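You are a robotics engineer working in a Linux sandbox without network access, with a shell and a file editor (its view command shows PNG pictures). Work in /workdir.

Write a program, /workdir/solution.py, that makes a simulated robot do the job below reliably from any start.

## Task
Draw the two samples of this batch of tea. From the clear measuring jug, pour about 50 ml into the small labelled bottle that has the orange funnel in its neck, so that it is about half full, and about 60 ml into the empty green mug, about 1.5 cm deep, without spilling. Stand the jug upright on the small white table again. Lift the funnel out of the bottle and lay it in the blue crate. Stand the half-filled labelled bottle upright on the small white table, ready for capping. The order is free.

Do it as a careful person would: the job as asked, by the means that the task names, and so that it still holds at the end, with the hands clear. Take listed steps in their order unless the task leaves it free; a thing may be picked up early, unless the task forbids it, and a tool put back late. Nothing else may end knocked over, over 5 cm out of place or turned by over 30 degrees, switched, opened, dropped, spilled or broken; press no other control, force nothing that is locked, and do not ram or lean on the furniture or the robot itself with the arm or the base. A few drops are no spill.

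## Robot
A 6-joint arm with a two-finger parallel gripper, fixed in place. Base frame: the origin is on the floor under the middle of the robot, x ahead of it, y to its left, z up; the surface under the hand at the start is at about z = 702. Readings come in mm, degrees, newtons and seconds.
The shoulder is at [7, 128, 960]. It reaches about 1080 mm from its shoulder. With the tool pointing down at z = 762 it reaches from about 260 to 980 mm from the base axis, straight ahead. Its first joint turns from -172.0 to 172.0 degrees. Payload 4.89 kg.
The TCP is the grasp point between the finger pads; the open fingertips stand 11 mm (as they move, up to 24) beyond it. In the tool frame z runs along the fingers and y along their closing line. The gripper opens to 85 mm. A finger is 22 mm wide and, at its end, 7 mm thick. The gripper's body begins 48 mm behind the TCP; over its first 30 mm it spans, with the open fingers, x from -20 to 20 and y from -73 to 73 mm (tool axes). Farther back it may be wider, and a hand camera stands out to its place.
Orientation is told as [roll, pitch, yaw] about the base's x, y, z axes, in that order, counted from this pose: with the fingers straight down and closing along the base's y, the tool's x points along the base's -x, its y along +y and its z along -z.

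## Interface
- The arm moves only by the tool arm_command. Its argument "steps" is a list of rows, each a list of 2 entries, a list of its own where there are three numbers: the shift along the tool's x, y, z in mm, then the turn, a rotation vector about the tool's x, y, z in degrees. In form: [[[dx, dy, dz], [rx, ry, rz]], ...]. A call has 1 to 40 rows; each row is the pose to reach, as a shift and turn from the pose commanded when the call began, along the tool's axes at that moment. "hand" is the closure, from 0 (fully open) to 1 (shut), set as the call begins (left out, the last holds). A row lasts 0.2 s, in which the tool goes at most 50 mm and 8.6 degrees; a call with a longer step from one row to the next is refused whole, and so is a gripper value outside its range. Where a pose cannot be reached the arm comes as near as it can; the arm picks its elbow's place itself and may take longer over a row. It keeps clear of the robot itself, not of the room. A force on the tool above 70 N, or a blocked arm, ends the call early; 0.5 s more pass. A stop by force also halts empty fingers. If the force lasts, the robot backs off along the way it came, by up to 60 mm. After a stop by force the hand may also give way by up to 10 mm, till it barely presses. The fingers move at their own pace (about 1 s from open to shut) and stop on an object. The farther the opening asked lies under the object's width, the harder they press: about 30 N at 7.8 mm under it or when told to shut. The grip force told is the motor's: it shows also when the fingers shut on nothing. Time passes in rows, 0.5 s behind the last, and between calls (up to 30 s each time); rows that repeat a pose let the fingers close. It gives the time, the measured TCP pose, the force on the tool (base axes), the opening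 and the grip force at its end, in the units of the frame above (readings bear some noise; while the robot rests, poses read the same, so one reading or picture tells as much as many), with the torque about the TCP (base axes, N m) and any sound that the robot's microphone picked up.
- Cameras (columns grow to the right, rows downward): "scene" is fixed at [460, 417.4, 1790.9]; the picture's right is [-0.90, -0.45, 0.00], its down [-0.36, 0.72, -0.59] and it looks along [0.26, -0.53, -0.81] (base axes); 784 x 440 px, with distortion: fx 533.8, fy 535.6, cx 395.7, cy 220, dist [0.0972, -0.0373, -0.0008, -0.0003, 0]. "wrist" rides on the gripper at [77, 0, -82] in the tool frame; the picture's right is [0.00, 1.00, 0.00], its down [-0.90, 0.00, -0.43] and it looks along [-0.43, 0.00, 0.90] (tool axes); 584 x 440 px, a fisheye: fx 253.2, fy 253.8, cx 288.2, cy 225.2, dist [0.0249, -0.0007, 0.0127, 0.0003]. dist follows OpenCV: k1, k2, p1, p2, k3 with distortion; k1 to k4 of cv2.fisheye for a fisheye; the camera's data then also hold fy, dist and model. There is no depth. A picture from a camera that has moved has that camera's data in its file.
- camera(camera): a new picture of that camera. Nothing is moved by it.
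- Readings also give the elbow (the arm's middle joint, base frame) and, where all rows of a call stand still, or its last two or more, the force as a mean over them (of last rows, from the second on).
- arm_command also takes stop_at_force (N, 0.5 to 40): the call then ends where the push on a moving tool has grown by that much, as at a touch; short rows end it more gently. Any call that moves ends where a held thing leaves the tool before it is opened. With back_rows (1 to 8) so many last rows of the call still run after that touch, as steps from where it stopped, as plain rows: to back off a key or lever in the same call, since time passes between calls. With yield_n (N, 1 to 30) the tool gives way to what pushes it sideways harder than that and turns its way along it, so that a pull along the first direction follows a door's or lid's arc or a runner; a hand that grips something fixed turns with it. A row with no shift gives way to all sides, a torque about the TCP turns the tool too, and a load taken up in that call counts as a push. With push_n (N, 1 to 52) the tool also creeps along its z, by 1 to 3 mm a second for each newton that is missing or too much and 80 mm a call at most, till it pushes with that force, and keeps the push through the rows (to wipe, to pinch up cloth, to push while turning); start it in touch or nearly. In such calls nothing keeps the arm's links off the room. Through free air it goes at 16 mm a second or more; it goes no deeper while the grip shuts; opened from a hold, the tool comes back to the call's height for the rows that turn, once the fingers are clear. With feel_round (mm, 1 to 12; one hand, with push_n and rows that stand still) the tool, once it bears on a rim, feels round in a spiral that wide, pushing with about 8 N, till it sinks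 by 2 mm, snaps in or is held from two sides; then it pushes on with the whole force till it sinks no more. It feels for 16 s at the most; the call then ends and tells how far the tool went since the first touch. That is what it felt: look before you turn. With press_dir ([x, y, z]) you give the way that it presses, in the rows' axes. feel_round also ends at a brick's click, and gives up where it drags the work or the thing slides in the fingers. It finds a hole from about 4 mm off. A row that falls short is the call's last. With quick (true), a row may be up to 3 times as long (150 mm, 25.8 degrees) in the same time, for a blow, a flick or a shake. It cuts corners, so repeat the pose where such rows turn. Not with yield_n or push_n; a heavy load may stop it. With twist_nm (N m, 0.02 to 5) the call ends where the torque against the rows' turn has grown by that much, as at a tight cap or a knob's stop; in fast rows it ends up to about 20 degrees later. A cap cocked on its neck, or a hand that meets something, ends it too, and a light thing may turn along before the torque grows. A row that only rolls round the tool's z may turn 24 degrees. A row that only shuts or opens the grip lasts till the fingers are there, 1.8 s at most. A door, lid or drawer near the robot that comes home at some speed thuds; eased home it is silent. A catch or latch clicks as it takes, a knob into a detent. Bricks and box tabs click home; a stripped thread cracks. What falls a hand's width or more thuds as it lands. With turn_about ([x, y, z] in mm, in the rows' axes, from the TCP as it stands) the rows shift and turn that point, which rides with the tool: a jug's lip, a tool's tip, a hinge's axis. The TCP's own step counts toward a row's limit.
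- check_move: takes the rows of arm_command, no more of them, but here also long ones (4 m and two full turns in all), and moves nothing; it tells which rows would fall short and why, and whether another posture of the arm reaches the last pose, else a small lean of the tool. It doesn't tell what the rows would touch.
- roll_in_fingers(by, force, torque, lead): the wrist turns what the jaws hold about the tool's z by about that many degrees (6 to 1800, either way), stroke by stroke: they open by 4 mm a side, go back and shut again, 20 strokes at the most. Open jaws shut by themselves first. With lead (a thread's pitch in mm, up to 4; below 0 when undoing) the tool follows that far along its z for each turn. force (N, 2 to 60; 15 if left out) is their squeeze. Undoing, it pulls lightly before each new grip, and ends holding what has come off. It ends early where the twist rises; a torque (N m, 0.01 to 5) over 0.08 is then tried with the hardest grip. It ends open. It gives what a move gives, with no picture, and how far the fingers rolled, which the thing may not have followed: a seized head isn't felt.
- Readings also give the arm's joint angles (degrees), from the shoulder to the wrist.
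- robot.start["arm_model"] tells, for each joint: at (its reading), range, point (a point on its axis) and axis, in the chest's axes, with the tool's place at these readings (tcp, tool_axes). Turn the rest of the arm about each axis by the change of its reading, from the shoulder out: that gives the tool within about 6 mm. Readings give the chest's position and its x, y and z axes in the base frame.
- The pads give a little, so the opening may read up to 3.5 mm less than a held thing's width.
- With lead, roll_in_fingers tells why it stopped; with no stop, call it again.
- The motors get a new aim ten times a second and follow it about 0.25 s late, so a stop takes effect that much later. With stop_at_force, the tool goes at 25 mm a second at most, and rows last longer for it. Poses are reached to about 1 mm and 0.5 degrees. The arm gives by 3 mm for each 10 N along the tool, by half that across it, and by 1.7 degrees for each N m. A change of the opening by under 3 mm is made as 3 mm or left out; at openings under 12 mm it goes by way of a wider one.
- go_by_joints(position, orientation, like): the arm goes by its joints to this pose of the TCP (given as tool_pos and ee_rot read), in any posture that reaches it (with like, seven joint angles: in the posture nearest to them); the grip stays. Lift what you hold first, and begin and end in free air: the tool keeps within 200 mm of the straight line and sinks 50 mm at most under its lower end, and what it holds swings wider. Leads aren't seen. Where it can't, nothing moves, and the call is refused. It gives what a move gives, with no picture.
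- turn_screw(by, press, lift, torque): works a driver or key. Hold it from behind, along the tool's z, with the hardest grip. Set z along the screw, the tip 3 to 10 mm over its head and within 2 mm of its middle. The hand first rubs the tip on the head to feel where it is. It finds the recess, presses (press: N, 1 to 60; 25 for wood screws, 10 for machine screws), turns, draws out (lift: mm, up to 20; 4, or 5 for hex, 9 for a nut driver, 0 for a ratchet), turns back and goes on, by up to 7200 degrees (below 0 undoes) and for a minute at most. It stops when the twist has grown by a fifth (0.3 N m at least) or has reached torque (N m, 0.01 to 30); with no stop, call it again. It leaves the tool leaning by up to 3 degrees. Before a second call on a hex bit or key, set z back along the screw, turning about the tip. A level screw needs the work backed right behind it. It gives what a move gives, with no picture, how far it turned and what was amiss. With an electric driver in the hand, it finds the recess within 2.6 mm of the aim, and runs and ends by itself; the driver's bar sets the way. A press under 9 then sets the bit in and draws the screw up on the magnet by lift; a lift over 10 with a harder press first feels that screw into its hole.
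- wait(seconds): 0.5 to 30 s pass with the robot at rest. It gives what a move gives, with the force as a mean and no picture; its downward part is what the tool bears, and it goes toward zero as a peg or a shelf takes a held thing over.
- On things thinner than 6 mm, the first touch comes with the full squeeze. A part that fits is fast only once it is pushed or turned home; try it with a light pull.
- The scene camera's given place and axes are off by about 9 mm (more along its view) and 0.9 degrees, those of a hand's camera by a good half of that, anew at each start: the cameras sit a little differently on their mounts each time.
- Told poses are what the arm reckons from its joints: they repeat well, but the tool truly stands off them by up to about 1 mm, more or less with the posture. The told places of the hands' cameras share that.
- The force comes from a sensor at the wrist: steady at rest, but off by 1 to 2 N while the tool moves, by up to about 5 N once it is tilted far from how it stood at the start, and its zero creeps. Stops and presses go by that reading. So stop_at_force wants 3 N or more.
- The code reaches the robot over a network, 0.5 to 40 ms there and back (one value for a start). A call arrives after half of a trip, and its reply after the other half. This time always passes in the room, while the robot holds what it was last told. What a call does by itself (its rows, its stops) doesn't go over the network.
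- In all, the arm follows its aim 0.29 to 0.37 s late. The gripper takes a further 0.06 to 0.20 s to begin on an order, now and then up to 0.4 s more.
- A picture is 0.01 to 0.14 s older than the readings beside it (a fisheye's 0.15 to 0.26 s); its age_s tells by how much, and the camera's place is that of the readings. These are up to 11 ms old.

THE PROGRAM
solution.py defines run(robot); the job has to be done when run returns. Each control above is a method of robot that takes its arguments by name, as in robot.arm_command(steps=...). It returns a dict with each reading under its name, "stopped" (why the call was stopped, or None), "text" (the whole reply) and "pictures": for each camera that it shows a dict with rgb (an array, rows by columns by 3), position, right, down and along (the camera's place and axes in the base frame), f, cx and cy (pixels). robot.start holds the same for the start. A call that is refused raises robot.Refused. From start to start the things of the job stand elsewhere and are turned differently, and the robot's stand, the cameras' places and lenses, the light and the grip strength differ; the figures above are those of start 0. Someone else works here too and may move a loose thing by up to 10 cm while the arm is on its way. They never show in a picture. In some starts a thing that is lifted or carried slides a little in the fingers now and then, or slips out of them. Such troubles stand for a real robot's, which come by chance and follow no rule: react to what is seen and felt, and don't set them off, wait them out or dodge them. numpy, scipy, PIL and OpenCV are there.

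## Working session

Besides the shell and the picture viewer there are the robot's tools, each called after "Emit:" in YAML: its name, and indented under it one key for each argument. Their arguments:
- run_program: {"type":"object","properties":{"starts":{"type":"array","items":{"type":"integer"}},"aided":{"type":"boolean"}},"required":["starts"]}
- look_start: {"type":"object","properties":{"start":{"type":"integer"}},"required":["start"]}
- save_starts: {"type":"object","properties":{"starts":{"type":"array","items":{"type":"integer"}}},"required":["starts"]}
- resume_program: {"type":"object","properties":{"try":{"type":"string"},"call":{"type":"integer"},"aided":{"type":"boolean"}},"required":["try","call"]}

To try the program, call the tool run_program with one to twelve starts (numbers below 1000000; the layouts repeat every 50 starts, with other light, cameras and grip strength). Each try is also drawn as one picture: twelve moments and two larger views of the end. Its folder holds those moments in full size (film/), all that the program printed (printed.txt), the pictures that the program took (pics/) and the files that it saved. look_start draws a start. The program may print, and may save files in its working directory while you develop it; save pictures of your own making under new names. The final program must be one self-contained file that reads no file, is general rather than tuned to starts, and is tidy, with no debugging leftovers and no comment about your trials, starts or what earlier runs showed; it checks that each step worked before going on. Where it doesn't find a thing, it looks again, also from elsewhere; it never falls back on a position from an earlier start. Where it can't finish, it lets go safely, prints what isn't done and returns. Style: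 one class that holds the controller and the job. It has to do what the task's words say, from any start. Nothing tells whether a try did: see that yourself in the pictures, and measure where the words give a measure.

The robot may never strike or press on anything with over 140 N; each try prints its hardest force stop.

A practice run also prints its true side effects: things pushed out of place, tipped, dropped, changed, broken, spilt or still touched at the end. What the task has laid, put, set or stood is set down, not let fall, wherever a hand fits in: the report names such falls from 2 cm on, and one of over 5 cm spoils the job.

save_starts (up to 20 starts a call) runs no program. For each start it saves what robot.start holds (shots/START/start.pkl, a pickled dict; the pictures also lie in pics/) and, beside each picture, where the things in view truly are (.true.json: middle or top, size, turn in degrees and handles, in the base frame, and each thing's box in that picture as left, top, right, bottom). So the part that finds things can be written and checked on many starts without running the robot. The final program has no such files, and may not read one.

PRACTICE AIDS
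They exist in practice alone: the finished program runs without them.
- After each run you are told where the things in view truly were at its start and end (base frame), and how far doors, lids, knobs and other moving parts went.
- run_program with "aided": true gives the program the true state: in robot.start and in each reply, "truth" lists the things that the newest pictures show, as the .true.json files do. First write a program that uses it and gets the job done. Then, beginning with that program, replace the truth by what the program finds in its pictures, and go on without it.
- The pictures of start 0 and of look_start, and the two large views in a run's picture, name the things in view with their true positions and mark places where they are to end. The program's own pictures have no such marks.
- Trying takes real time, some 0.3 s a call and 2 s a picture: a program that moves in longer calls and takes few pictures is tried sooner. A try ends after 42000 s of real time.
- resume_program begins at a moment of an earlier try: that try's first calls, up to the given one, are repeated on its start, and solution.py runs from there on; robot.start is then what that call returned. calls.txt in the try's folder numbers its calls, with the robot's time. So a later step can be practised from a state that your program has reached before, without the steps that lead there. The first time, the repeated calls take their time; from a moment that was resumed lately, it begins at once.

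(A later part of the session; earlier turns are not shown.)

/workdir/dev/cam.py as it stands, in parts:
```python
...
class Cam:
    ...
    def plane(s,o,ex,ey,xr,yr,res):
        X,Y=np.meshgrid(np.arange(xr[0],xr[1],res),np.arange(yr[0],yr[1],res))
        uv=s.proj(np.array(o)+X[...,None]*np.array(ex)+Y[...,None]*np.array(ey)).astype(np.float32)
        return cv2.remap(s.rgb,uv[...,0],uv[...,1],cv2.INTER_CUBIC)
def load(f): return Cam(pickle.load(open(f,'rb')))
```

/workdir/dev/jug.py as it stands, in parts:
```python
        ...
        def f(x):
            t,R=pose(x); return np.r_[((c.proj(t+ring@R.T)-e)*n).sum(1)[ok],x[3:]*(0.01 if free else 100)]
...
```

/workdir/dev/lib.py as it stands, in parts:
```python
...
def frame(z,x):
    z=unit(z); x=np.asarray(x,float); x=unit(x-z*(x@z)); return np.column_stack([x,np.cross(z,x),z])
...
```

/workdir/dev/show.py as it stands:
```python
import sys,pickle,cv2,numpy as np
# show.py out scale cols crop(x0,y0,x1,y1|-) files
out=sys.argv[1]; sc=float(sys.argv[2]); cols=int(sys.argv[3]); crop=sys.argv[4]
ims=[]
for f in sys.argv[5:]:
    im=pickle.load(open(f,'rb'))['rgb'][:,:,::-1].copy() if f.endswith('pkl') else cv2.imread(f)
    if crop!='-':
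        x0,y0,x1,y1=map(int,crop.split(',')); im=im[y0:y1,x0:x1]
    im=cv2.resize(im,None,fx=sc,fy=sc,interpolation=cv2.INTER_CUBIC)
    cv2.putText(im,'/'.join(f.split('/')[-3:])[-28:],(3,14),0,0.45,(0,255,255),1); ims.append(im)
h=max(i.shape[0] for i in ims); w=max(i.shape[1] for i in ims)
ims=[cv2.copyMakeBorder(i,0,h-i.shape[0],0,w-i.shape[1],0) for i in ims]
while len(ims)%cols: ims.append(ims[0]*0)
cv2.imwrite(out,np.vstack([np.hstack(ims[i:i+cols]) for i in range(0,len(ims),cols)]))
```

Emit:
run_program:
  starts: [5,7,8,11,15,17,25,26,27,33,36,1038]
  aided: true

```text
start 5: the program ran to its end; ended at 22 s after 15 calls; force stops 0; side effects: none; picture: runs/012_start5/film.png
truly, at the start (base frame, mm): measuring jug middle [879.0, 186.0, 1009.0], turned 180.0 degrees; labelled sample bottle middle [570.0, 0.0, 756.0], turned -90.0 degrees; tasting mug middle [406.0, 217.0, 749.0], turned -74.0 degrees; white lap table top [965.0, 0.0, 949.0], turned -90.0 degrees; small orange funnel middle [570.0, 0.0, 815.0], turned -90.0 degrees; crate top [584.0, -262.0, 714.0], turned 19.0 degrees
truly, at the end (base frame, mm): measuring jug middle [879.0, 186.0, 1009.0], turned 180.0 degrees; labelled sample bottle middle [570.0, 0.0, 756.0], turned -90.0 degrees; tasting mug middle [406.0, 217.0, 749.0], turned -74.0 degrees; white lap table top [965.0, 0.0, 949.0], turned -90.0 degrees; small orange funnel middle [570.0, 0.0, 815.0], turned -90.0 degrees; crate top [584.0, -262.0, 714.0], turned 19.0 degrees; bottle crate middle [584.0, -262.0, 745.0], turned 19.0 degrees; open tea bottle middle [890.0, -5.0, 1003.0], turned 50.0 degrees; open tea bottle middle [892.0, 95.0, 1003.0], turned -20.0 degrees; white screw cap middle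 [927.0, -120.0, 956.0], turned 120.0 degrees; white screw cap middle [942.0, -86.0, 956.0], turned -90.0 degrees; white screw cap middle [927.0, -159.0, 956.0], turned -30.0 degrees; white lap table middle [956.0, -1.0, 932.0], turned -90.0 degrees; open tea bottle middle [974.0, 92.0, 1003.0], turned -90.0 degrees

start 7: the program ran to its end; ended at 22 s after 15 calls; force stops 0; side effects: none; picture: runs/012_start7/film.png
truly, at the start (base frame, mm): measuring jug middle [907.0, 131.0, 1009.0], turned 10.0 degrees; labelled sample bottle middle [570.0, -50.0, 756.0], turned -90.0 degrees; tasting mug middle [742.0, 187.0, 749.0], turned -170.0 degrees; white lap table top [965.0, -50.0, 949.0], turned -90.0 degrees; small orange funnel middle [570.0, -50.0, 815.0], turned -90.0 degrees; crate top [556.0, -428.0, 714.0], turned 56.0 degrees
truly, at the end (base frame, mm): measuring jug middle [907.0, 131.0, 1009.0], turned 10.0 degrees; labelled sample bottle middle [570.0, -50.0, 756.0], turned -90.0 degrees; tasting mug middle [742.0, 187.0, 749.0], turned -170.0 degrees; white lap table top [965.0, -50.0, 949.0], turned -90.0 degrees; small orange funnel middle [570.0, -50.0, 815.0], turned -90.0 degrees; crate top [556.0, -428.0, 714.0], turned 56.0 degrees; open tea bottle middle [890.0, -55.0, 1003.0], turned 50.0 degrees; open tea bottle middle [892.0, 45.0, 1003.0], turned -20.0 degrees; white screw cap middle [927.0, -170.0, 956.0], turned 120.0 degrees; white screw cap middle [942.0, -136.0, 956.0], turned -90.0 degrees; white screw cap middle [927.0, -209.0, 956.0], turned -30.0 degrees; white lap table middle [956.0, -51.0, 932.0], turned -90.0 degrees; bottle crate middle [556.0, -428.0, 745.0], turned 56.0 degrees; open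 tea bottle middle [974.0, 42.0, 1003.0], turned -90.0 degrees

start 8: the program ran to its end; ended at 22 s after 15 calls; force stops 0; side effects: none; picture: runs/012_start8/film.png
truly, at the start (base frame, mm): measuring jug middle [957.0, 81.0, 1009.0], turned 10.0 degrees; labelled sample bottle middle [620.0, -100.0, 756.0], turned -90.0 degrees; tasting mug middle [727.0, 108.0, 749.0], turned -169.0 degrees; white lap table top [1015.0, -100.0, 949.0], turned -90.0 degrees; small orange funnel middle [620.0, -100.0, 815.0], turned -90.0 degrees; crate top [358.0, -302.0, 714.0], turned -53.0 degrees; open tea bottle middle [940.0, -105.0, 1003.0], turned 50.0 degrees
truly, at the end (base frame, mm): measuring jug middle [957.0, 81.0, 1009.0], turned 10.0 degrees; labelled sample bottle middle [620.0, -100.0, 756.0], turned -90.0 degrees; tasting mug middle [727.0, 108.0, 749.0], turned -169.0 degrees; white lap table top [1015.0, -100.0, 949.0], turned -90.0 degrees; small orange funnel middle [620.0, -100.0, 815.0], turned -90.0 degrees; crate top [358.0, -302.0, 714.0], turned -53.0 degrees; open tea bottle middle [940.0, -105.0, 1003.0], turned 50.0 degrees; open tea bottle middle [942.0, -5.0, 1003.0], turned -20.0 degrees; bottle crate middle [358.0, -302.0, 745.0], turned -53.0 degrees; white screw cap middle [977.0, -220.0, 956.0], turned 120.0 degrees; white screw cap middle [992.0, -186.0, 956.0], turned -90.0 degrees; white screw cap middle [977.0, -259.0, 956.0], turned -30.0 degrees; white lap table middle [1006.0, -101.0, 932.0], turned -90.0 degrees; open tea bottle middle [1024.0, -8.0, 1003.0], turned -90.0 degrees

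start 11: the program ran to its end; ended at 22 s after 15 calls; force stops 0; side effects: none; picture: runs/012_start11/film.png
truly, at the start (base frame, mm): measuring jug middle [907.0, 181.0, 1009.0], turned 10.0 degrees; labelled sample bottle middle [570.0, 0.0, 756.0], turned -90.0 degrees; tasting mug middle [594.0, 233.0, 749.0], turned 81.0 degrees; small orange funnel middle [570.0, 0.0, 815.0], turned -90.0 degrees; crate top [601.0, -214.0, 714.0], turned -98.0 degrees
truly, at the end (base frame, mm): measuring jug middle [907.0, 181.0, 1009.0], turned 10.0 degrees; labelled sample bottle middle [570.0, 0.0, 756.0], turned -90.0 degrees; tasting mug middle [594.0, 233.0, 749.0], turned 81.0 degrees; small orange funnel middle [570.0, 0.0, 815.0], turned -90.0 degrees; crate top [601.0, -214.0, 714.0], turned -98.0 degrees; bottle crate middle [601.0, -214.0, 745.0], turned -98.0 degrees; open tea bottle middle [890.0, -5.0, 1003.0], turned 50.0 degrees; open tea bottle middle [892.0, 95.0, 1003.0], turned -20.0 degrees; white screw cap middle [942.0, -86.0, 956.0], turned -90.0 degrees; white screw cap middle [927.0, -159.0, 956.0], turned -30.0 degrees; white lap table middle [956.0, -1.0, 932.0], turned -90.0 degrees; open tea bottle middle [974.0, 92.0, 1003.0], turned -90.0 degrees

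start 15: the program ran to its end; ended at 22 s after 15 calls; force stops 0; side effects: none; picture: runs/012_start15/film.png
truly, at the start (base frame, mm): measuring jug middle [957.0, 81.0, 1009.0], turned 10.0 degrees; labelled sample bottle middle [620.0, -100.0, 756.0], turned -90.0 degrees; tasting mug middle [751.0, 100.0, 749.0], turned 29.0 degrees; white lap table top [1015.0, -100.0, 949.0], turned -90.0 degrees; small orange funnel middle [620.0, -100.0, 815.0], turned -90.0 degrees; crate top [388.0, -208.0, 714.0], turned -163.0 degrees
truly, at the end (base frame, mm): measuring jug middle [957.0, 81.0, 1009.0], turned 10.0 degrees; labelled sample bottle middle [620.0, -100.0, 756.0], turned -90.0 degrees; tasting mug middle [751.0, 100.0, 749.0], turned 29.0 degrees; white lap table top [1015.0, -100.0, 949.0], turned -90.0 degrees; small orange funnel middle [620.0, -100.0, 815.0], turned -90.0 degrees; crate top [388.0, -208.0, 714.0], turned -163.0 degrees; bottle crate middle [388.0, -208.0, 745.0], turned -163.0 degrees; open tea bottle middle [940.0, -105.0, 1003.0], turned 50.0 degrees; open tea bottle middle [942.0, -5.0, 1003.0], turned -20.0 degrees; white screw cap middle [977.0, -220.0, 956.0], turned 120.0 degrees; white screw cap middle [992.0, -186.0, 956.0], turned -90.0 degrees; white screw cap middle [977.0, -259.0, 956.0], turned -30.0 degrees; white lap table middle [1006.0, -101.0, 932.0], turned -90.0 degrees; open tea bottle middle [1024.0, -8.0, 1003.0], turned -90.0 degrees

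start 17: the program ran to its end; ended at 22 s after 15 calls; force stops 0; side effects: none; picture: runs/012_start17/film.png
truly, at the start (base frame, mm): measuring jug middle [874.0, 146.0, 1009.0], turned 179.0 degrees; labelled sample bottle middle [570.0, -50.0, 756.0], turned -90.0 degrees; tasting mug middle [342.0, -18.0, 749.0], turned -108.0 degrees; white lap table top [965.0, -50.0, 949.0], turned -90.0 degrees; small orange funnel middle [570.0, -50.0, 815.0], turned -90.0 degrees; crate top [515.0, -359.0, 714.0], turned 7.0 degrees
truly, at the end (base frame, mm): measuring jug middle [874.0, 146.0, 1009.0], turned 179.0 degrees; labelled sample bottle middle [570.0, -50.0, 756.0], turned -90.0 degrees; tasting mug middle [342.0, -18.0, 749.0], turned -108.0 degrees; white lap table top [965.0, -50.0, 949.0], turned -90.0 degrees; small orange funnel middle [570.0, -50.0, 815.0], turned -90.0 degrees; crate top [515.0, -359.0, 714.0], turned 7.0 degrees; open tea bottle middle [890.0, -55.0, 1003.0], turned 50.0 degrees; open tea bottle middle [892.0, 45.0, 1003.0], turned -20.0 degrees; bottle crate middle [515.0, -359.0, 745.0], turned 7.0 degrees; white screw cap middle [927.0, -170.0, 956.0], turned 120.0 degrees; white screw cap middle [942.0, -136.0, 956.0], turned -90.0 degrees; white screw cap middle [927.0, -209.0, 956.0], turned -30.0 degrees; white lap table middle [956.0, -51.0, 932.0], turned -90.0 degrees; open tea bottle middle [974.0, 42.0, 1003.0], turned -90.0 degrees

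start 25: the program ran to its end; ended at 21 s after 15 calls; force stops 0; side effects: none; picture: runs/012_start25/film.png
truly, at the start (base frame, mm): measuring jug middle [909.0, 132.0, 1009.0], turned -179.0 degrees; labelled sample bottle middle [570.0, -50.0, 756.0], turned -90.0 degrees; tasting mug middle [478.0, 154.0, 749.0], turned 64.0 degrees; white lap table top [965.0, -50.0, 949.0], turned -90.0 degrees; small orange funnel middle [570.0, -50.0, 815.0], turned -90.0 degrees; crate top [384.0, -206.0, 714.0], turned -99.0 degrees; open tea bottle middle [890.0, -55.0, 1003.0], turned 50.0 degrees
truly, at the end (base frame, mm): measuring jug middle [909.0, 132.0, 1009.0], turned -179.0 degrees; labelled sample bottle middle [570.0, -50.0, 756.0], turned -90.0 degrees; tasting mug middle [478.0, 154.0, 749.0], turned 64.0 degrees; white lap table top [965.0, -50.0, 949.0], turned -90.0 degrees; small orange funnel middle [570.0, -50.0, 815.0], turned -90.0 degrees; crate top [384.0, -206.0, 714.0], turned -99.0 degrees; bottle crate middle [384.0, -206.0, 745.0], turned -99.0 degrees; open tea bottle middle [890.0, -55.0, 1003.0], turned 50.0 degrees; open tea bottle middle [892.0, 45.0, 1003.0], turned -20.0 degrees; white screw cap middle [927.0, -170.0, 956.0], turned 120.0 degrees; white screw cap middle [942.0, -136.0, 956.0], turned -90.0 degrees; white screw cap middle [927.0, -209.0, 956.0], turned -30.0 degrees; white lap table middle [956.0, -51.0, 932.0], turned -90.0 degrees; open tea bottle middle [974.0, 42.0, 1003.0], turned -90.0 degrees

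start 26: the program ran to its end; ended at 22 s after 15 calls; force stops 0; side effects: none; picture: runs/012_start26/film.png
truly, at the start (base frame, mm): measuring jug middle [957.0, 181.0, 1009.0], turned 10.0 degrees; labelled sample bottle middle [620.0, 0.0, 756.0], turned -90.0 degrees; tasting mug middle [763.0, 78.0, 749.0], turned 114.0 degrees; white lap table top [1015.0, 0.0, 949.0], turned -90.0 degrees; small orange funnel middle [620.0, 0.0, 815.0], turned -90.0 degrees; crate top [473.0, -390.0, 714.0], turned -107.0 degrees
truly, at the end (base frame, mm): measuring jug middle [957.0, 181.0, 1009.0], turned 10.0 degrees; labelled sample bottle middle [620.0, 0.0, 756.0], turned -90.0 degrees; tasting mug middle [763.0, 78.0, 749.0], turned 114.0 degrees; white lap table top [1015.0, 0.0, 949.0], turned -90.0 degrees; small orange funnel middle [620.0, 0.0, 815.0], turned -90.0 degrees; crate top [473.0, -390.0, 714.0], turned -107.0 degrees; open tea bottle middle [940.0, -5.0, 1003.0], turned 50.0 degrees; open tea bottle middle [942.0, 95.0, 1003.0], turned -20.0 degrees; white screw cap middle [977.0, -120.0, 956.0], turned 120.0 degrees; white screw cap middle [992.0, -86.0, 956.0], turned -90.0 degrees; white screw cap middle [977.0, -159.0, 956.0], turned -30.0 degrees; white lap table middle [1006.0, -1.0, 932.0], turned -90.0 degrees; open tea bottle middle [1024.0, 92.0, 1003.0], turned -90.0 degrees

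start 27: the program ran to its end; ended at 22 s after 15 calls; force stops 0; side effects: none; picture: runs/012_start27/film.png
truly, at the start (base frame, mm): measuring jug middle [907.0, 131.0, 1009.0], turned 10.0 degrees; labelled sample bottle middle [570.0, -50.0, 756.0], turned -90.0 degrees; tasting mug middle [421.0, -38.0, 749.0], turned 171.0 degrees; white lap table top [965.0, -50.0, 949.0], turned -90.0 degrees; small orange funnel middle [570.0, -50.0, 815.0], turned -90.0 degrees; crate top [428.0, -396.0, 714.0], turned 139.0 degrees; open tea bottle middle [892.0, 45.0, 1003.0], turned -20.0 degrees; open tea bottle middle [890.0, -55.0, 1003.0], turned 50.0 degrees; open tea bottle middle [974.0, 42.0, 1003.0], turned -90.0 degrees; white screw cap middle [942.0, -136.0, 956.0], turned -90.0 degrees; white screw cap middle [927.0, -170.0, 956.0], turned 120.0 degrees; white lap table middle [956.0, -51.0, 932.0], turned -90.0 degrees; white screw cap middle [1026.0, 22.0, 1053.0], turned -43.0 degrees; white screw cap middle [1025.0, -69.0, 1053.0], turned 51.0 degrees; white screw cap middle [927.0, -209.0, 956.0], turned -30.0 degrees; white screw cap middle [1025.0, 75.0, 1053.0], turned -90.0 degrees
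truly, at the end (base frame, mm): measuring jug middle [907.0, 131.0, 1009.0], turned 10.0 degrees; labelled sample bottle middle [570.0, -50.0, 756.0], turned -90.0 degrees; tasting mug middle [421.0, -38.0, 749.0], turned 171.0 degrees; white lap table top [965.0, -50.0, 949.0], turned -90.0 degrees; small orange funnel middle [570.0, -50.0, 815.0], turned -90.0 degrees; crate top [428.0, -396.0, 714.0], turned 139.0 degrees; open tea bottle middle [890.0, -55.0, 1003.0], turned 50.0 degrees; open tea bottle middle [892.0, 45.0, 1003.0], turned -20.0 degrees; white screw cap middle [927.0, -170.0, 956.0], turned 120.0 degrees; white screw cap middle [942.0, -136.0, 956.0], turned -90.0 degrees; white screw cap middle [927.0, -209.0, 956.0], turned -30.0 degrees; white lap table middle [956.0, -51.0, 932.0], turned -90.0 degrees; bottle crate middle [428.0, -396.0, 745.0], turned 139.0 degrees; open tea bottle middle [974.0, 42.0, 1003.0], turned -90.0 degrees

start 33: the program ran to its end; ended at 21 s after 15 calls; force stops 0; side effects: none; picture: runs/012_start33/film.png
truly, at the start (base frame, mm): measuring jug middle [907.0, 131.0, 1009.0], turned 10.0 degrees; labelled sample bottle middle [570.0, -50.0, 756.0], turned -90.0 degrees; tasting mug middle [282.0, 93.0, 749.0], turned 159.0 degrees; white lap table top [965.0, -50.0, 949.0], turned -90.0 degrees; small orange funnel middle [570.0, -50.0, 815.0], turned -90.0 degrees; crate top [365.0, -384.0, 714.0], turned -96.0 degrees; open tea bottle middle [890.0, -55.0, 1003.0], turned 50.0 degrees
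truly, at the end (base frame, mm): measuring jug middle [907.0, 131.0, 1009.0], turned 10.0 degrees; labelled sample bottle middle [570.0, -50.0, 756.0], turned -90.0 degrees; tasting mug middle [282.0, 93.0, 749.0], turned 159.0 degrees; white lap table top [965.0, -50.0, 949.0], turned -90.0 degrees; small orange funnel middle [570.0, -50.0, 815.0], turned -90.0 degrees; crate top [365.0, -384.0, 714.0], turned -96.0 degrees; open tea bottle middle [890.0, -55.0, 1003.0], turned 50.0 degrees; open tea bottle middle [892.0, 45.0, 1003.0], turned -20.0 degrees; white screw cap middle [927.0, -170.0, 956.0], turned 120.0 degrees; white screw cap middle [942.0, -136.0, 956.0], turned -90.0 degrees; white screw cap middle [927.0, -209.0, 956.0], turned -30.0 degrees; white lap table middle [956.0, -51.0, 932.0], turned -90.0 degrees; bottle crate middle [365.0, -384.0, 745.0], turned -96.0 degrees; open tea bottle middle [974.0, 42.0, 1003.0], turned -90.0 degrees

start 36: the program ran to its end; ended at 22 s after 15 calls; force stops 0; side effects: none; picture: runs/012_start36/film.png
truly, at the start (base frame, mm): measuring jug middle [957.0, 81.0, 1009.0], turned 10.0 degrees; labelled sample bottle middle [620.0, -100.0, 756.0], turned -90.0 degrees; tasting mug middle [825.0, 91.0, 749.0], turned -45.0 degrees; white lap table top [1015.0, -100.0, 949.0], turned -90.0 degrees; small orange funnel middle [620.0, -100.0, 815.0], turned -90.0 degrees; crate top [594.0, -545.0, 714.0], turned -5.0 degrees
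truly, at the end (base frame, mm): measuring jug middle [957.0, 81.0, 1009.0], turned 10.0 degrees; labelled sample bottle middle [620.0, -100.0, 756.0], turned -90.0 degrees; tasting mug middle [825.0, 91.0, 749.0], turned -45.0 degrees; white lap table top [1015.0, -100.0, 949.0], turned -90.0 degrees; small orange funnel middle [620.0, -100.0, 815.0], turned -90.0 degrees; crate top [594.0, -545.0, 714.0], turned -5.0 degrees; open tea bottle middle [940.0, -105.0, 1003.0], turned 50.0 degrees; open tea bottle middle [942.0, -5.0, 1003.0], turned -20.0 degrees; white screw cap middle [977.0, -220.0, 956.0], turned 120.0 degrees; white screw cap middle [992.0, -186.0, 956.0], turned -90.0 degrees; white screw cap middle [977.0, -259.0, 956.0], turned -30.0 degrees; white lap table middle [1006.0, -101.0, 932.0], turned -90.0 degrees; open tea bottle middle [1024.0, -8.0, 1003.0], turned -90.0 degrees

start 1038: the program ran to its end; ended at 23 s after 15 calls; force stops 0; side effects: none; picture: runs/012_start1038/film.png
truly, at the start (base frame, mm): measuring jug middle [907.0, 131.0, 1009.0], turned 10.0 degrees; labelled sample bottle middle [570.0, -50.0, 756.0], turned -90.0 degrees; tasting mug middle [703.0, 144.0, 749.0], turned 112.0 degrees; white lap table top [965.0, -50.0, 949.0], turned -90.0 degrees; small orange funnel middle [570.0, -50.0, 815.0], turned -90.0 degrees; crate top [528.0, -395.0, 714.0], turned -112.0 degrees
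truly, at the end (base frame, mm): measuring jug middle [907.0, 131.0, 1009.0], turned 10.0 degrees; labelled sample bottle middle [570.0, -50.0, 756.0], turned -90.0 degrees; tasting mug middle [703.0, 144.0, 749.0], turned 112.0 degrees; small orange funnel middle [570.0, -50.0, 815.0], turned -90.0 degrees; crate top [528.0, -395.0, 714.0], turned -112.0 degrees; open tea bottle middle [890.0, -55.0, 1003.0], turned 50.0 degrees; open tea bottle middle [892.0, 45.0, 1003.0], turned -20.0 degrees; white screw cap middle [927.0, -170.0, 956.0], turned 120.0 degrees; bottle crate middle [528.0, -395.0, 745.0], turned -112.0 degrees; white screw cap middle [927.0, -209.0, 956.0], turned -30.0 degrees; white lap table middle [956.0, -51.0, 932.0], turned -90.0 degrees; open tea bottle middle [974.0, 42.0, 1003.0], turned -90.0 degrees
```

```bash
cd /workdir; D=runs/012_start36; python3 dev/show.py pics/a.png 0.68 4 - $D/{v0,v1,v2,v3,jug,jug2,tab,fun}.pkl;  python3 dev/show.py pics/b.png 1.0 6 160,0,420,300 runs/012_start*/jug.pkl
```

```text
(no output)
```

View /workdir/pics/a.png

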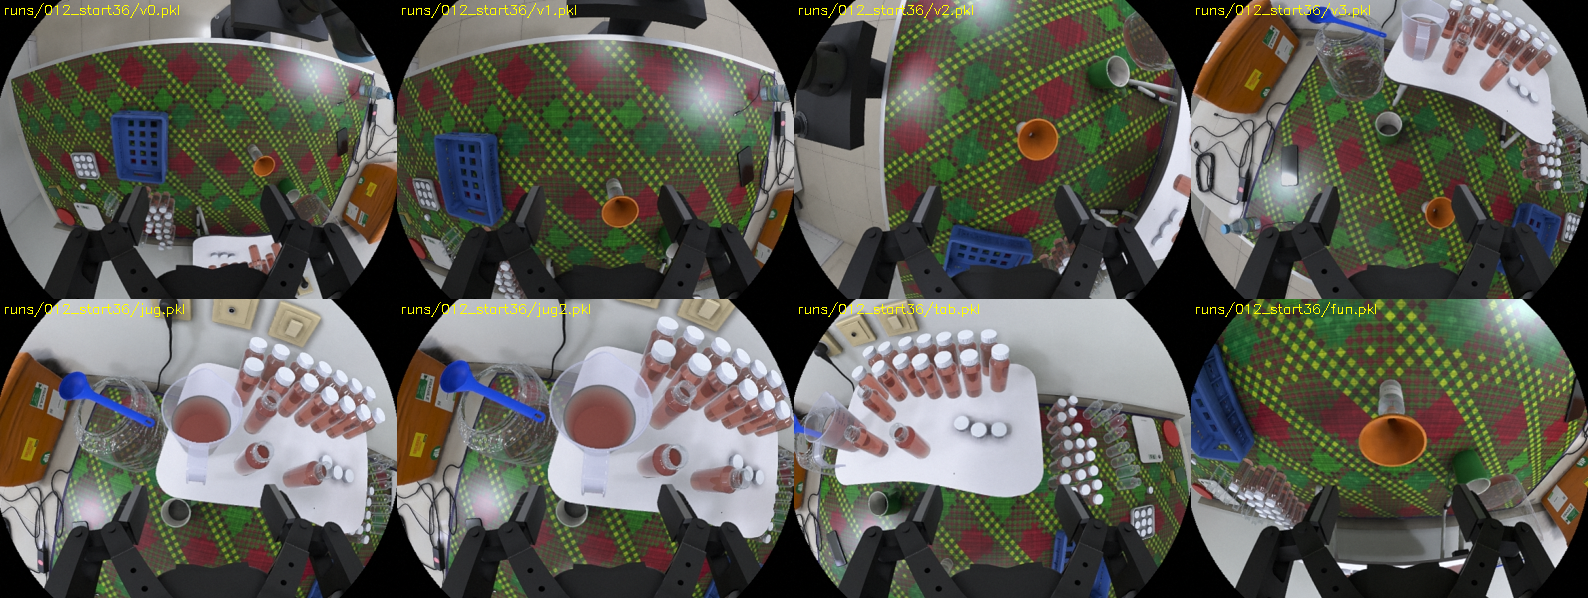

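View /workdir/pics/b.png

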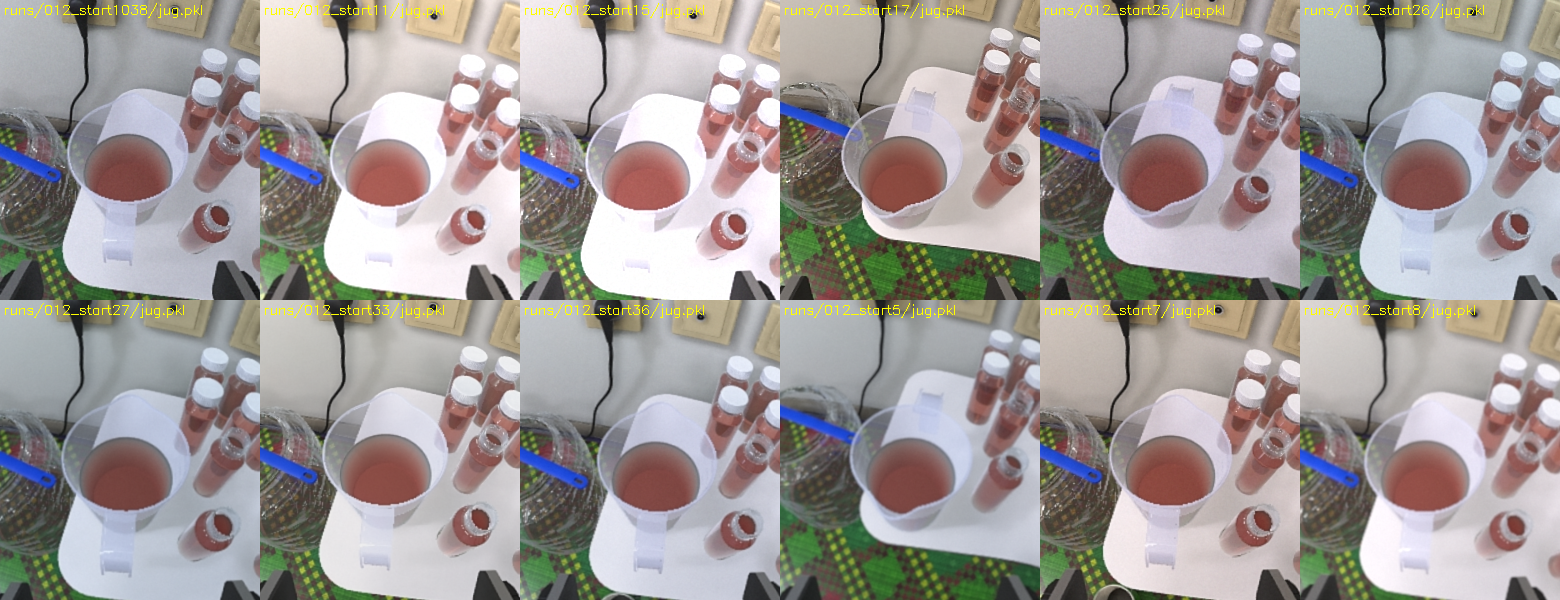

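```bash
cd /workdir; mkdir -p src; cat > src/a_head.py <<'E'
"""Draws two samples of tea from a measuring jug, then clears the funnel away and stands the bottle ready.

Lengths are in mm, angles in degrees, volumes in ml. A pose is a pair (position, axes) in the base frame.
"""
from types import SimpleNamespace

import cv2
import numpy as np
from scipy.ndimage import map_coordinates
from scipy.optimize import least_squares
from scipy.spatial.transform import Rotation

UP = np.array([0.0, 0.0, 1.0])
TOOL_DOWN = np.diag([-1.0, 1.0, -1.0])

# Sizes of the things; heights count from a thing's own foot.
BENCH_Z = 702.0
SHELF_HEIGHT = 247.0                       # the small white table
JUG_HEIGHT, JUG_RIM, JUG_LIP = 120.0, 49.0, 56.0
JUG_BORE, JUG_TAPER, JUG_FLOOR = 37.0, 0.078, 2.0
HANDLE_HALF = 11.5
HANDLE_LINE = np.array([(50, 111), (70, 111), (80, 108), (87, 100), (90, 87), (88, 72), (82, 39)], float)
MUG_HEIGHT, MUG_RIM = 95.0, 37.5
FUNNEL_SEAT, FUNNEL_RIM, FUNNEL_LENGTH = 151.0, 37.5, 74.0
BOTTLE_HEIGHT, BOTTLE_RADIUS = 108.0, 19.5
CRATE_HEIGHT, CRATE_FLOOR, CRATE_HALF = 85.0, 12.0, np.array([135.0, 100.0])


# ---------------------------------------------------------------- geometry

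def turn(vector):
    return Rotation.from_rotvec(np.asarray(vector, float), degrees=True).as_matrix()


def turn_between(a, b):
    """Rotation vector, in the axes a, that takes a to b."""
    return Rotation.from_matrix(a.T @ b).as_rotvec(degrees=True)


def way(heading):
    a = np.radians(heading)
    return np.stack([np.cos(a), np.sin(a), np.zeros_like(a)], -1)


def bearing(vector):
    return float(np.degrees(np.arctan2(vector[1], vector[0])))


def wrap(angle):
    return (angle + 180.0) % 360.0 - 180.0


def at_height(point, z):
    return np.array([point[0], point[1], z], float)


def apart(a, b):
    return float(np.hypot(a[0] - b[0], a[1] - b[1]))


def tool_axes(heading, lean):
    """Tool with its camera side toward the heading and its fingers leaning that way from straight down."""
    return turn([0, 0, heading]) @ turn([0, -lean, 0]) @ np.diag([1.0, -1.0, -1.0])


def jug_axes(heading, tilt=0.0):
    """Jug with its spout (its x) toward the heading, tipped forward."""
    return turn([0, 0, heading]) @ turn([0, tilt, 0])


def level_volume(depth):
    def cube(z):
        return (JUG_BORE + JUG_TAPER * z) ** 3
    return np.pi * (cube(depth) - cube(JUG_FLOOR)) / (3 * JUG_TAPER) / 1000


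def brim_tilt(volume):
    """Tilt at which that much tea just reaches the lip."""
    tilts = np.arange(5.0, 80.0, 0.5)
    t = np.radians(tilts)[:, None]
    z = np.arange(JUG_FLOOR + 0.25, JUG_HEIGHT, 0.5)
    r = JUG_BORE + JUG_TAPER * z
    c = np.clip(((z - JUG_HEIGHT) / np.tan(t) + JUG_LIP - 1) / r, -1, 1)
    held = (r * r * (np.arccos(c) - c * np.sqrt(1 - c * c))).sum(1) * 0.5 / 1000
    return float(np.interp(-volume, -held, tilts))


# ---------------------------------------------------------------- pictures

def make_view(picture, mount):
    """A fisheye picture with its camera; mount corrects the told camera place (shift, turn)."""
    u, _, v = np.linalg.svd(np.column_stack([picture["right"], picture["down"], picture["along"]]))
    axes = u @ v
    return SimpleNamespace(
        rgb=picture["rgb"], origin=np.asarray(picture["position"], float) + axes @ mount[:3],
        axes=axes @ turn(mount[3:6]), focal=np.array([picture["f"], picture["fy"]]),
        middle=np.array([picture["cx"], picture["cy"]]), dist=np.asarray(picture["dist"], float)[:4])


def project(view, points):
    q = (np.asarray(points, float) - view.origin) @ view.axes
    r = np.hypot(q[..., 0], q[..., 1]) + 1e-9
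    t = np.arctan2(r, q[..., 2])
    k, s = view.dist, np.minimum(t, 1.3) ** 2
    t = t * (1 + s * (k[0] + s * (k[1] + s * (k[2] + s * k[3]))))
    return q[..., :2] * (t / r)[..., None] * view.focal + view.middle


def onto_height(view, pixels, z):
    """Where the rays through these pixels meet a level plane."""
    flat = (np.asarray(pixels, float).reshape(-1, 1, 2) - view.middle) / view.focal
    flat = cv2.fisheye.undistortPoints(flat, np.eye(3), view.dist).reshape(-1, 2)
    rays = np.column_stack([flat, np.ones(len(flat))]) @ view.axes.T
    return view.origin + rays * ((z - view.origin[2]) / rays[:, 2])[:, None]


def in_sight(view, pixels):
    """Pixels inside the lens's circle and clear of the gripper."""
    u, v = pixels[..., 0], pixels[..., 1]
    across = np.abs(u - view.middle[0])
    lens = np.hypot(across, v - view.middle[1]) < 278
    return lens & (v > 3) & ((v < 255) | ((across < 55) & (v < 370)) | (v < 255 + 0.9 * (across - 135)) & (v < 300))


def plan_view(view, z, centre, half, step, image=None):
    """The picture laid flat on a level plane: image[row, column] shows grid[row, column]."""
    xs, ys = (np.arange(c - h, c + h, step) for c, h in zip(centre[:2], np.broadcast_to(half, 2)))
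    grid = np.stack([*np.meshgrid(xs, ys), np.full((len(ys), len(xs)), z)], -1)
    pixels = project(view, grid).astype(np.float32)
    flat = cv2.remap(view.rgb if image is None else image, pixels[..., 0], pixels[..., 1], cv2.INTER_LINEAR)
    return flat, grid, in_sight(view, pixels)


def smooth(image, sigma=0.8):
    return cv2.GaussianBlur(image.astype(np.float32), (0, 0), sigma)


def sample(image, pixels):
    return map_coordinates(image, [pixels[..., 1], pixels[..., 0]], order=1, mode="nearest")


def ramp(value, low, high):
    return np.clip((value - low) / (high - low), 0, 1)


def paleness(view):
    return smooth(view.rgb.min(2))


def orangeness(view):
    r, g, b = np.moveaxis(smooth(view.rgb), 2, 0)
    hue = (g - b) / np.maximum(r - b, 1)
    return ramp((r - b) / (r + 10), 0.35, 0.6) * ramp(hue, 0.08, 0.2) * ramp(-hue, -0.8, -0.62) * ramp(r, 25, 50)


def blueness(view):
    r, g, b = np.moveaxis(smooth(view.rgb), 2, 0)
    return ramp((b - r) / (b + 8), 0.28, 0.42) * ramp((b - g) / (b + 8), 0.12, 0.25)


def redness(view):
    r, g, b = np.moveaxis(smooth(view.rgb), 2, 0)
    return ramp((r - g) / (r + 10), 0.12, 0.35)


def circle(radius, first=0.0, last=360.0, count=72):
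    return radius * way(np.linspace(first, last, count, endpoint=False))


def outward(pixels):
    """Unit normals of a convex curve."""
    along = np.gradient(pixels, axis=0)
    normals = np.column_stack([along[:, 1], -along[:, 0]]) / np.linalg.norm(along, axis=1)[:, None]
    return normals * np.sign(((pixels - pixels.mean(0)) * normals).sum())


def nearest_edges(image, pixels, normals, reach):
    """The steepest fall of the image along each normal: its pixel and its strength."""
    offsets = np.arange(-reach - 1, reach + 1.01, 0.5)
    profile = sample(image, pixels[:, None] + normals[:, None] * offsets[None, :, None])
    fall = profile[:, :-3] - profile[:, 3:]
    i, rows = np.clip(fall.argmax(1), 1, fall.shape[1] - 2), np.arange(len(fall))
    a, b, c = fall[rows, i - 1], fall[rows, i], fall[rows, i + 1]
    shift = offsets[i] + 0.75 + 0.5 * np.clip(0.5 * (a - c) / np.minimum(a - 2 * b + c, -1e-6), -1, 1)
    return pixels + normals * shift[:, None], b


def fit_curve(view, image, curve, guess, reaches, stiffness=0.0, usable=None):
    """Moves curve(x) onto the edge where the image falls outward. Gives x and the share of the curve that fits."""
    x = guess = np.asarray(guess, float)
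    share = 0.0
    for reach in reaches:
        pixels = project(view, curve(x))
        normals = outward(pixels)
        edges, strength = nearest_edges(image, pixels, normals, reach)
        seen = usable(view, pixels) if usable else np.ones(len(pixels), bool)
        if seen.sum() < 12:
            return x, 0.0
        weight = seen * np.sqrt(np.clip(strength / max(np.percentile(strength[seen], 60), 1e-6), 0, 1))

        def miss(y):
            return ((project(view, curve(y)) - edges) * normals).sum(1)

        x = least_squares(lambda y: np.r_[miss(y) * weight, (y - guess) * stiffness], x,
                          loss="cauchy", f_scale=max(0.4, reach / 5), max_nfev=15).x
        share = float(((np.abs(miss(x)) < 0.8) & (weight > 0.4)).mean())
    return x, share


def find_discs(view, image, z, radius, centre, half, quantile=0.3, count=1):
    """Level discs at height z that stand out of the image nearly all round, as (contrast, middle), best first."""
    step = 3.0
    flat, grid, seen = plan_view(view, z, centre, np.add(half, radius + 9), step, image)
    flat, seen = smooth(flat, 0.6), seen.astype(np.float32)

    def shifted(source, offset):
        move = np.array([[1, 0, -offset[0] / step], [0, 1, -offset[1] / step]])
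        return cv2.warpAffine(source, move, source.shape[::-1])

    contrast = [(shifted(flat, d * (radius - 4)) - shifted(flat, d * (radius + 5))) * shifted(seen, d * (radius + 5))
                for d in circle(1.0, count=20)]
    score = np.sort(contrast, axis=0)[int(quantile * len(contrast))] * 0.75 + np.mean(contrast, axis=0) * 0.25
    found = []
    for _ in range(count):
        row, column = np.unravel_index(score.argmax(), score.shape)
        found.append((float(score[row, column]), grid[row, column]))
        cv2.circle(score, (int(column), int(row)), int(radius / step), 0, -1)
    return found


def calibrate(pictures):
    """The wrist camera's true mount and the bench's height, from the cloth's pattern in several pictures."""
    x, step, patch = np.zeros(7), 2.0, 26
    for slack in (18, 5):
        views = [make_view(p, x) for p in pictures]
        flats = [plan_view(v, BENCH_Z + x[6], (500, -50), (360, 520), step) for v in views]
        grid, matches = flats[0][1], []
        textures = [smooth(f[0], 0.7) - smooth(f[0], 8) for f in flats]
        for i, j in zip(*np.triu_indices(len(views), 1)):
            both = cv2.erode((flats[i][2] & flats[j][2]).astype(np.uint8), np.ones((2 * patch,) * 2))
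            edge, pairs = patch + slack, []
            for r in range(edge, both.shape[0] - edge, 30):
                for c in range(edge, both.shape[1] - edge, 30):
                    if not both[r, c]:
                        continue
                    score = cv2.matchTemplate(textures[j][r - edge:r + edge + 1, c - edge:c + edge + 1],
                                              textures[i][r - patch:r + patch + 1, c - patch:c + patch + 1],
                                              cv2.TM_CCOEFF_NORMED)
                    _, best, _, (u, v) = cv2.minMaxLoc(score)
                    if best > 0.6 and 0 < min(u, v) and max(u, v) < 2 * slack:
                        sub = [0.5 * (a - b) / (a - 2 * best + b - 1e-9)
                               for a, b in (score[v, [u - 1, u + 1]], score[[v - 1, v + 1], u])]
                        pairs.append([grid[r, c], grid[r, c] + step * np.r_[np.add(sub, (u, v)) - slack, 0]])
            if pairs:
                pairs = np.array(pairs)
                matches.append((i, j, project(views[i], pairs[:, 0]), project(views[j], pairs[:, 1])))
        if sum(len(m[2]) for m in matches) < 30:
            return None

        def miss(y):
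            vs, z = [make_view(p, y) for p in pictures], BENCH_Z + y[6]
            gaps = [(onto_height(vs[i], a, z) - onto_height(vs[j], b, z))[:, :2].ravel() for i, j, a, b in matches]
            return np.concatenate(gaps + [y * [0.1, 0.1, 0.1, 0.5, 0.5, 0.5, 0.3]])

        x = least_squares(miss, x, loss="soft_l1", f_scale=0.7, x_scale=[5, 5, 5, 0.5, 0.5, 0.5, 5]).x
    return x[:6], BENCH_Z + x[6]
E
cat > dev/t1.py <<'E'
import sys,pickle,glob,time; sys.path.insert(0,'/workdir/src')
from a_head import *
L=lambda f:pickle.load(open(f,'rb'))
def tr(p,n):
    for t in p['truth']:
        if t['name']==n: return t
M={}
for d in sorted(glob.glob('/workdir/runs/012_*')):
    P={n:L(f'{d}/{n}.pkl') for n in ('v0','v1','v2','v3','jug','jug2','tab','fun')}
    t=time.time(); m,z=calibrate([P[n] for n in ('v1','v2','v3')]); t=time.time()-t; M[d]=m
    F=np.array(tr(P['v0'],'small orange funnel')['centre']); mu=tr(P['v0'],'tasting mug'); MU=np.array(mu['centre'])-way(mu['yaw'])*19
    o=''
    for n in ('v1','v2','v3','fun'):
        v=make_view(P[n],m)
        for img,zz,r,T in ((orangeness(v),853,37.5,F),(paleness(v)/100,797,37.5,MU)):
            (s,c),(s2,_)=find_discs(v,img,zz,r,(560,-50),(350,450),count=2)
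            x,sh=fit_curve(v,img,lambda x:at_height(x,zz)+circle(x[2]),[c[0],c[1],r],(4,2),usable=in_sight)
            e=x[:2]-T[:2]; o+=(' |%4.1f %4.1f r%.1f'%(*e,x[2]) if np.abs(e).max()<15 else ' |  miss')+' %.2f/%.2f'%(s,s2)
        if n in('v2','fun'): o+='\n'
    print(d[-6:],m.round(1),round(z,1),round(t,1)); print(o,end='')
pickle.dump(M,open('/workdir/dev/mounts.pkl','wb'))
E
python3 dev/t1.py
```

```text
rt1038 [ 0.4  9.3 -1.3  0.1 -0.3 -0.5] 701.7 0.3
 | 1.9  0.6 r40.4 0.12/0.03 |  miss 0.15/0.11 | 0.6 -1.4 r40.5 0.77/0.02 | 1.1  1.7 r39.8 0.43/0.17
 |-0.4  0.2 r40.6 0.58/0.02 |-1.7  1.3 r39.6 0.41/0.23 | 4.1 -0.7 r40.5 0.70/0.07 |  miss 0.21/0.16
tart11 [  0.6   1.2 -11.5  -0.3   0.1   0.1] 702.1 0.3
 |  miss 0.07/0.07 | 1.3  2.1 r40.2 0.38/0.17 | 0.9  0.5 r41.0 0.71/0.07 |  miss 0.17/0.13
 | 0.6  0.2 r41.6 0.57/0.02 |  miss 0.34/0.27 |-0.1  0.5 r40.3 0.74/0.07 | 1.5  3.0 r39.6 0.47/0.21Traceback (most recent call last):
  File "/workdir/dev/t1.py", line 10, in <module>
    t=time.time(); m,z=calibrate([P[n] for n in ('v1','v2','v3')]); t=time.time()-t; M[d]=m
                   ^^^
TypeError: cannot unpack non-iterable NoneType object
```

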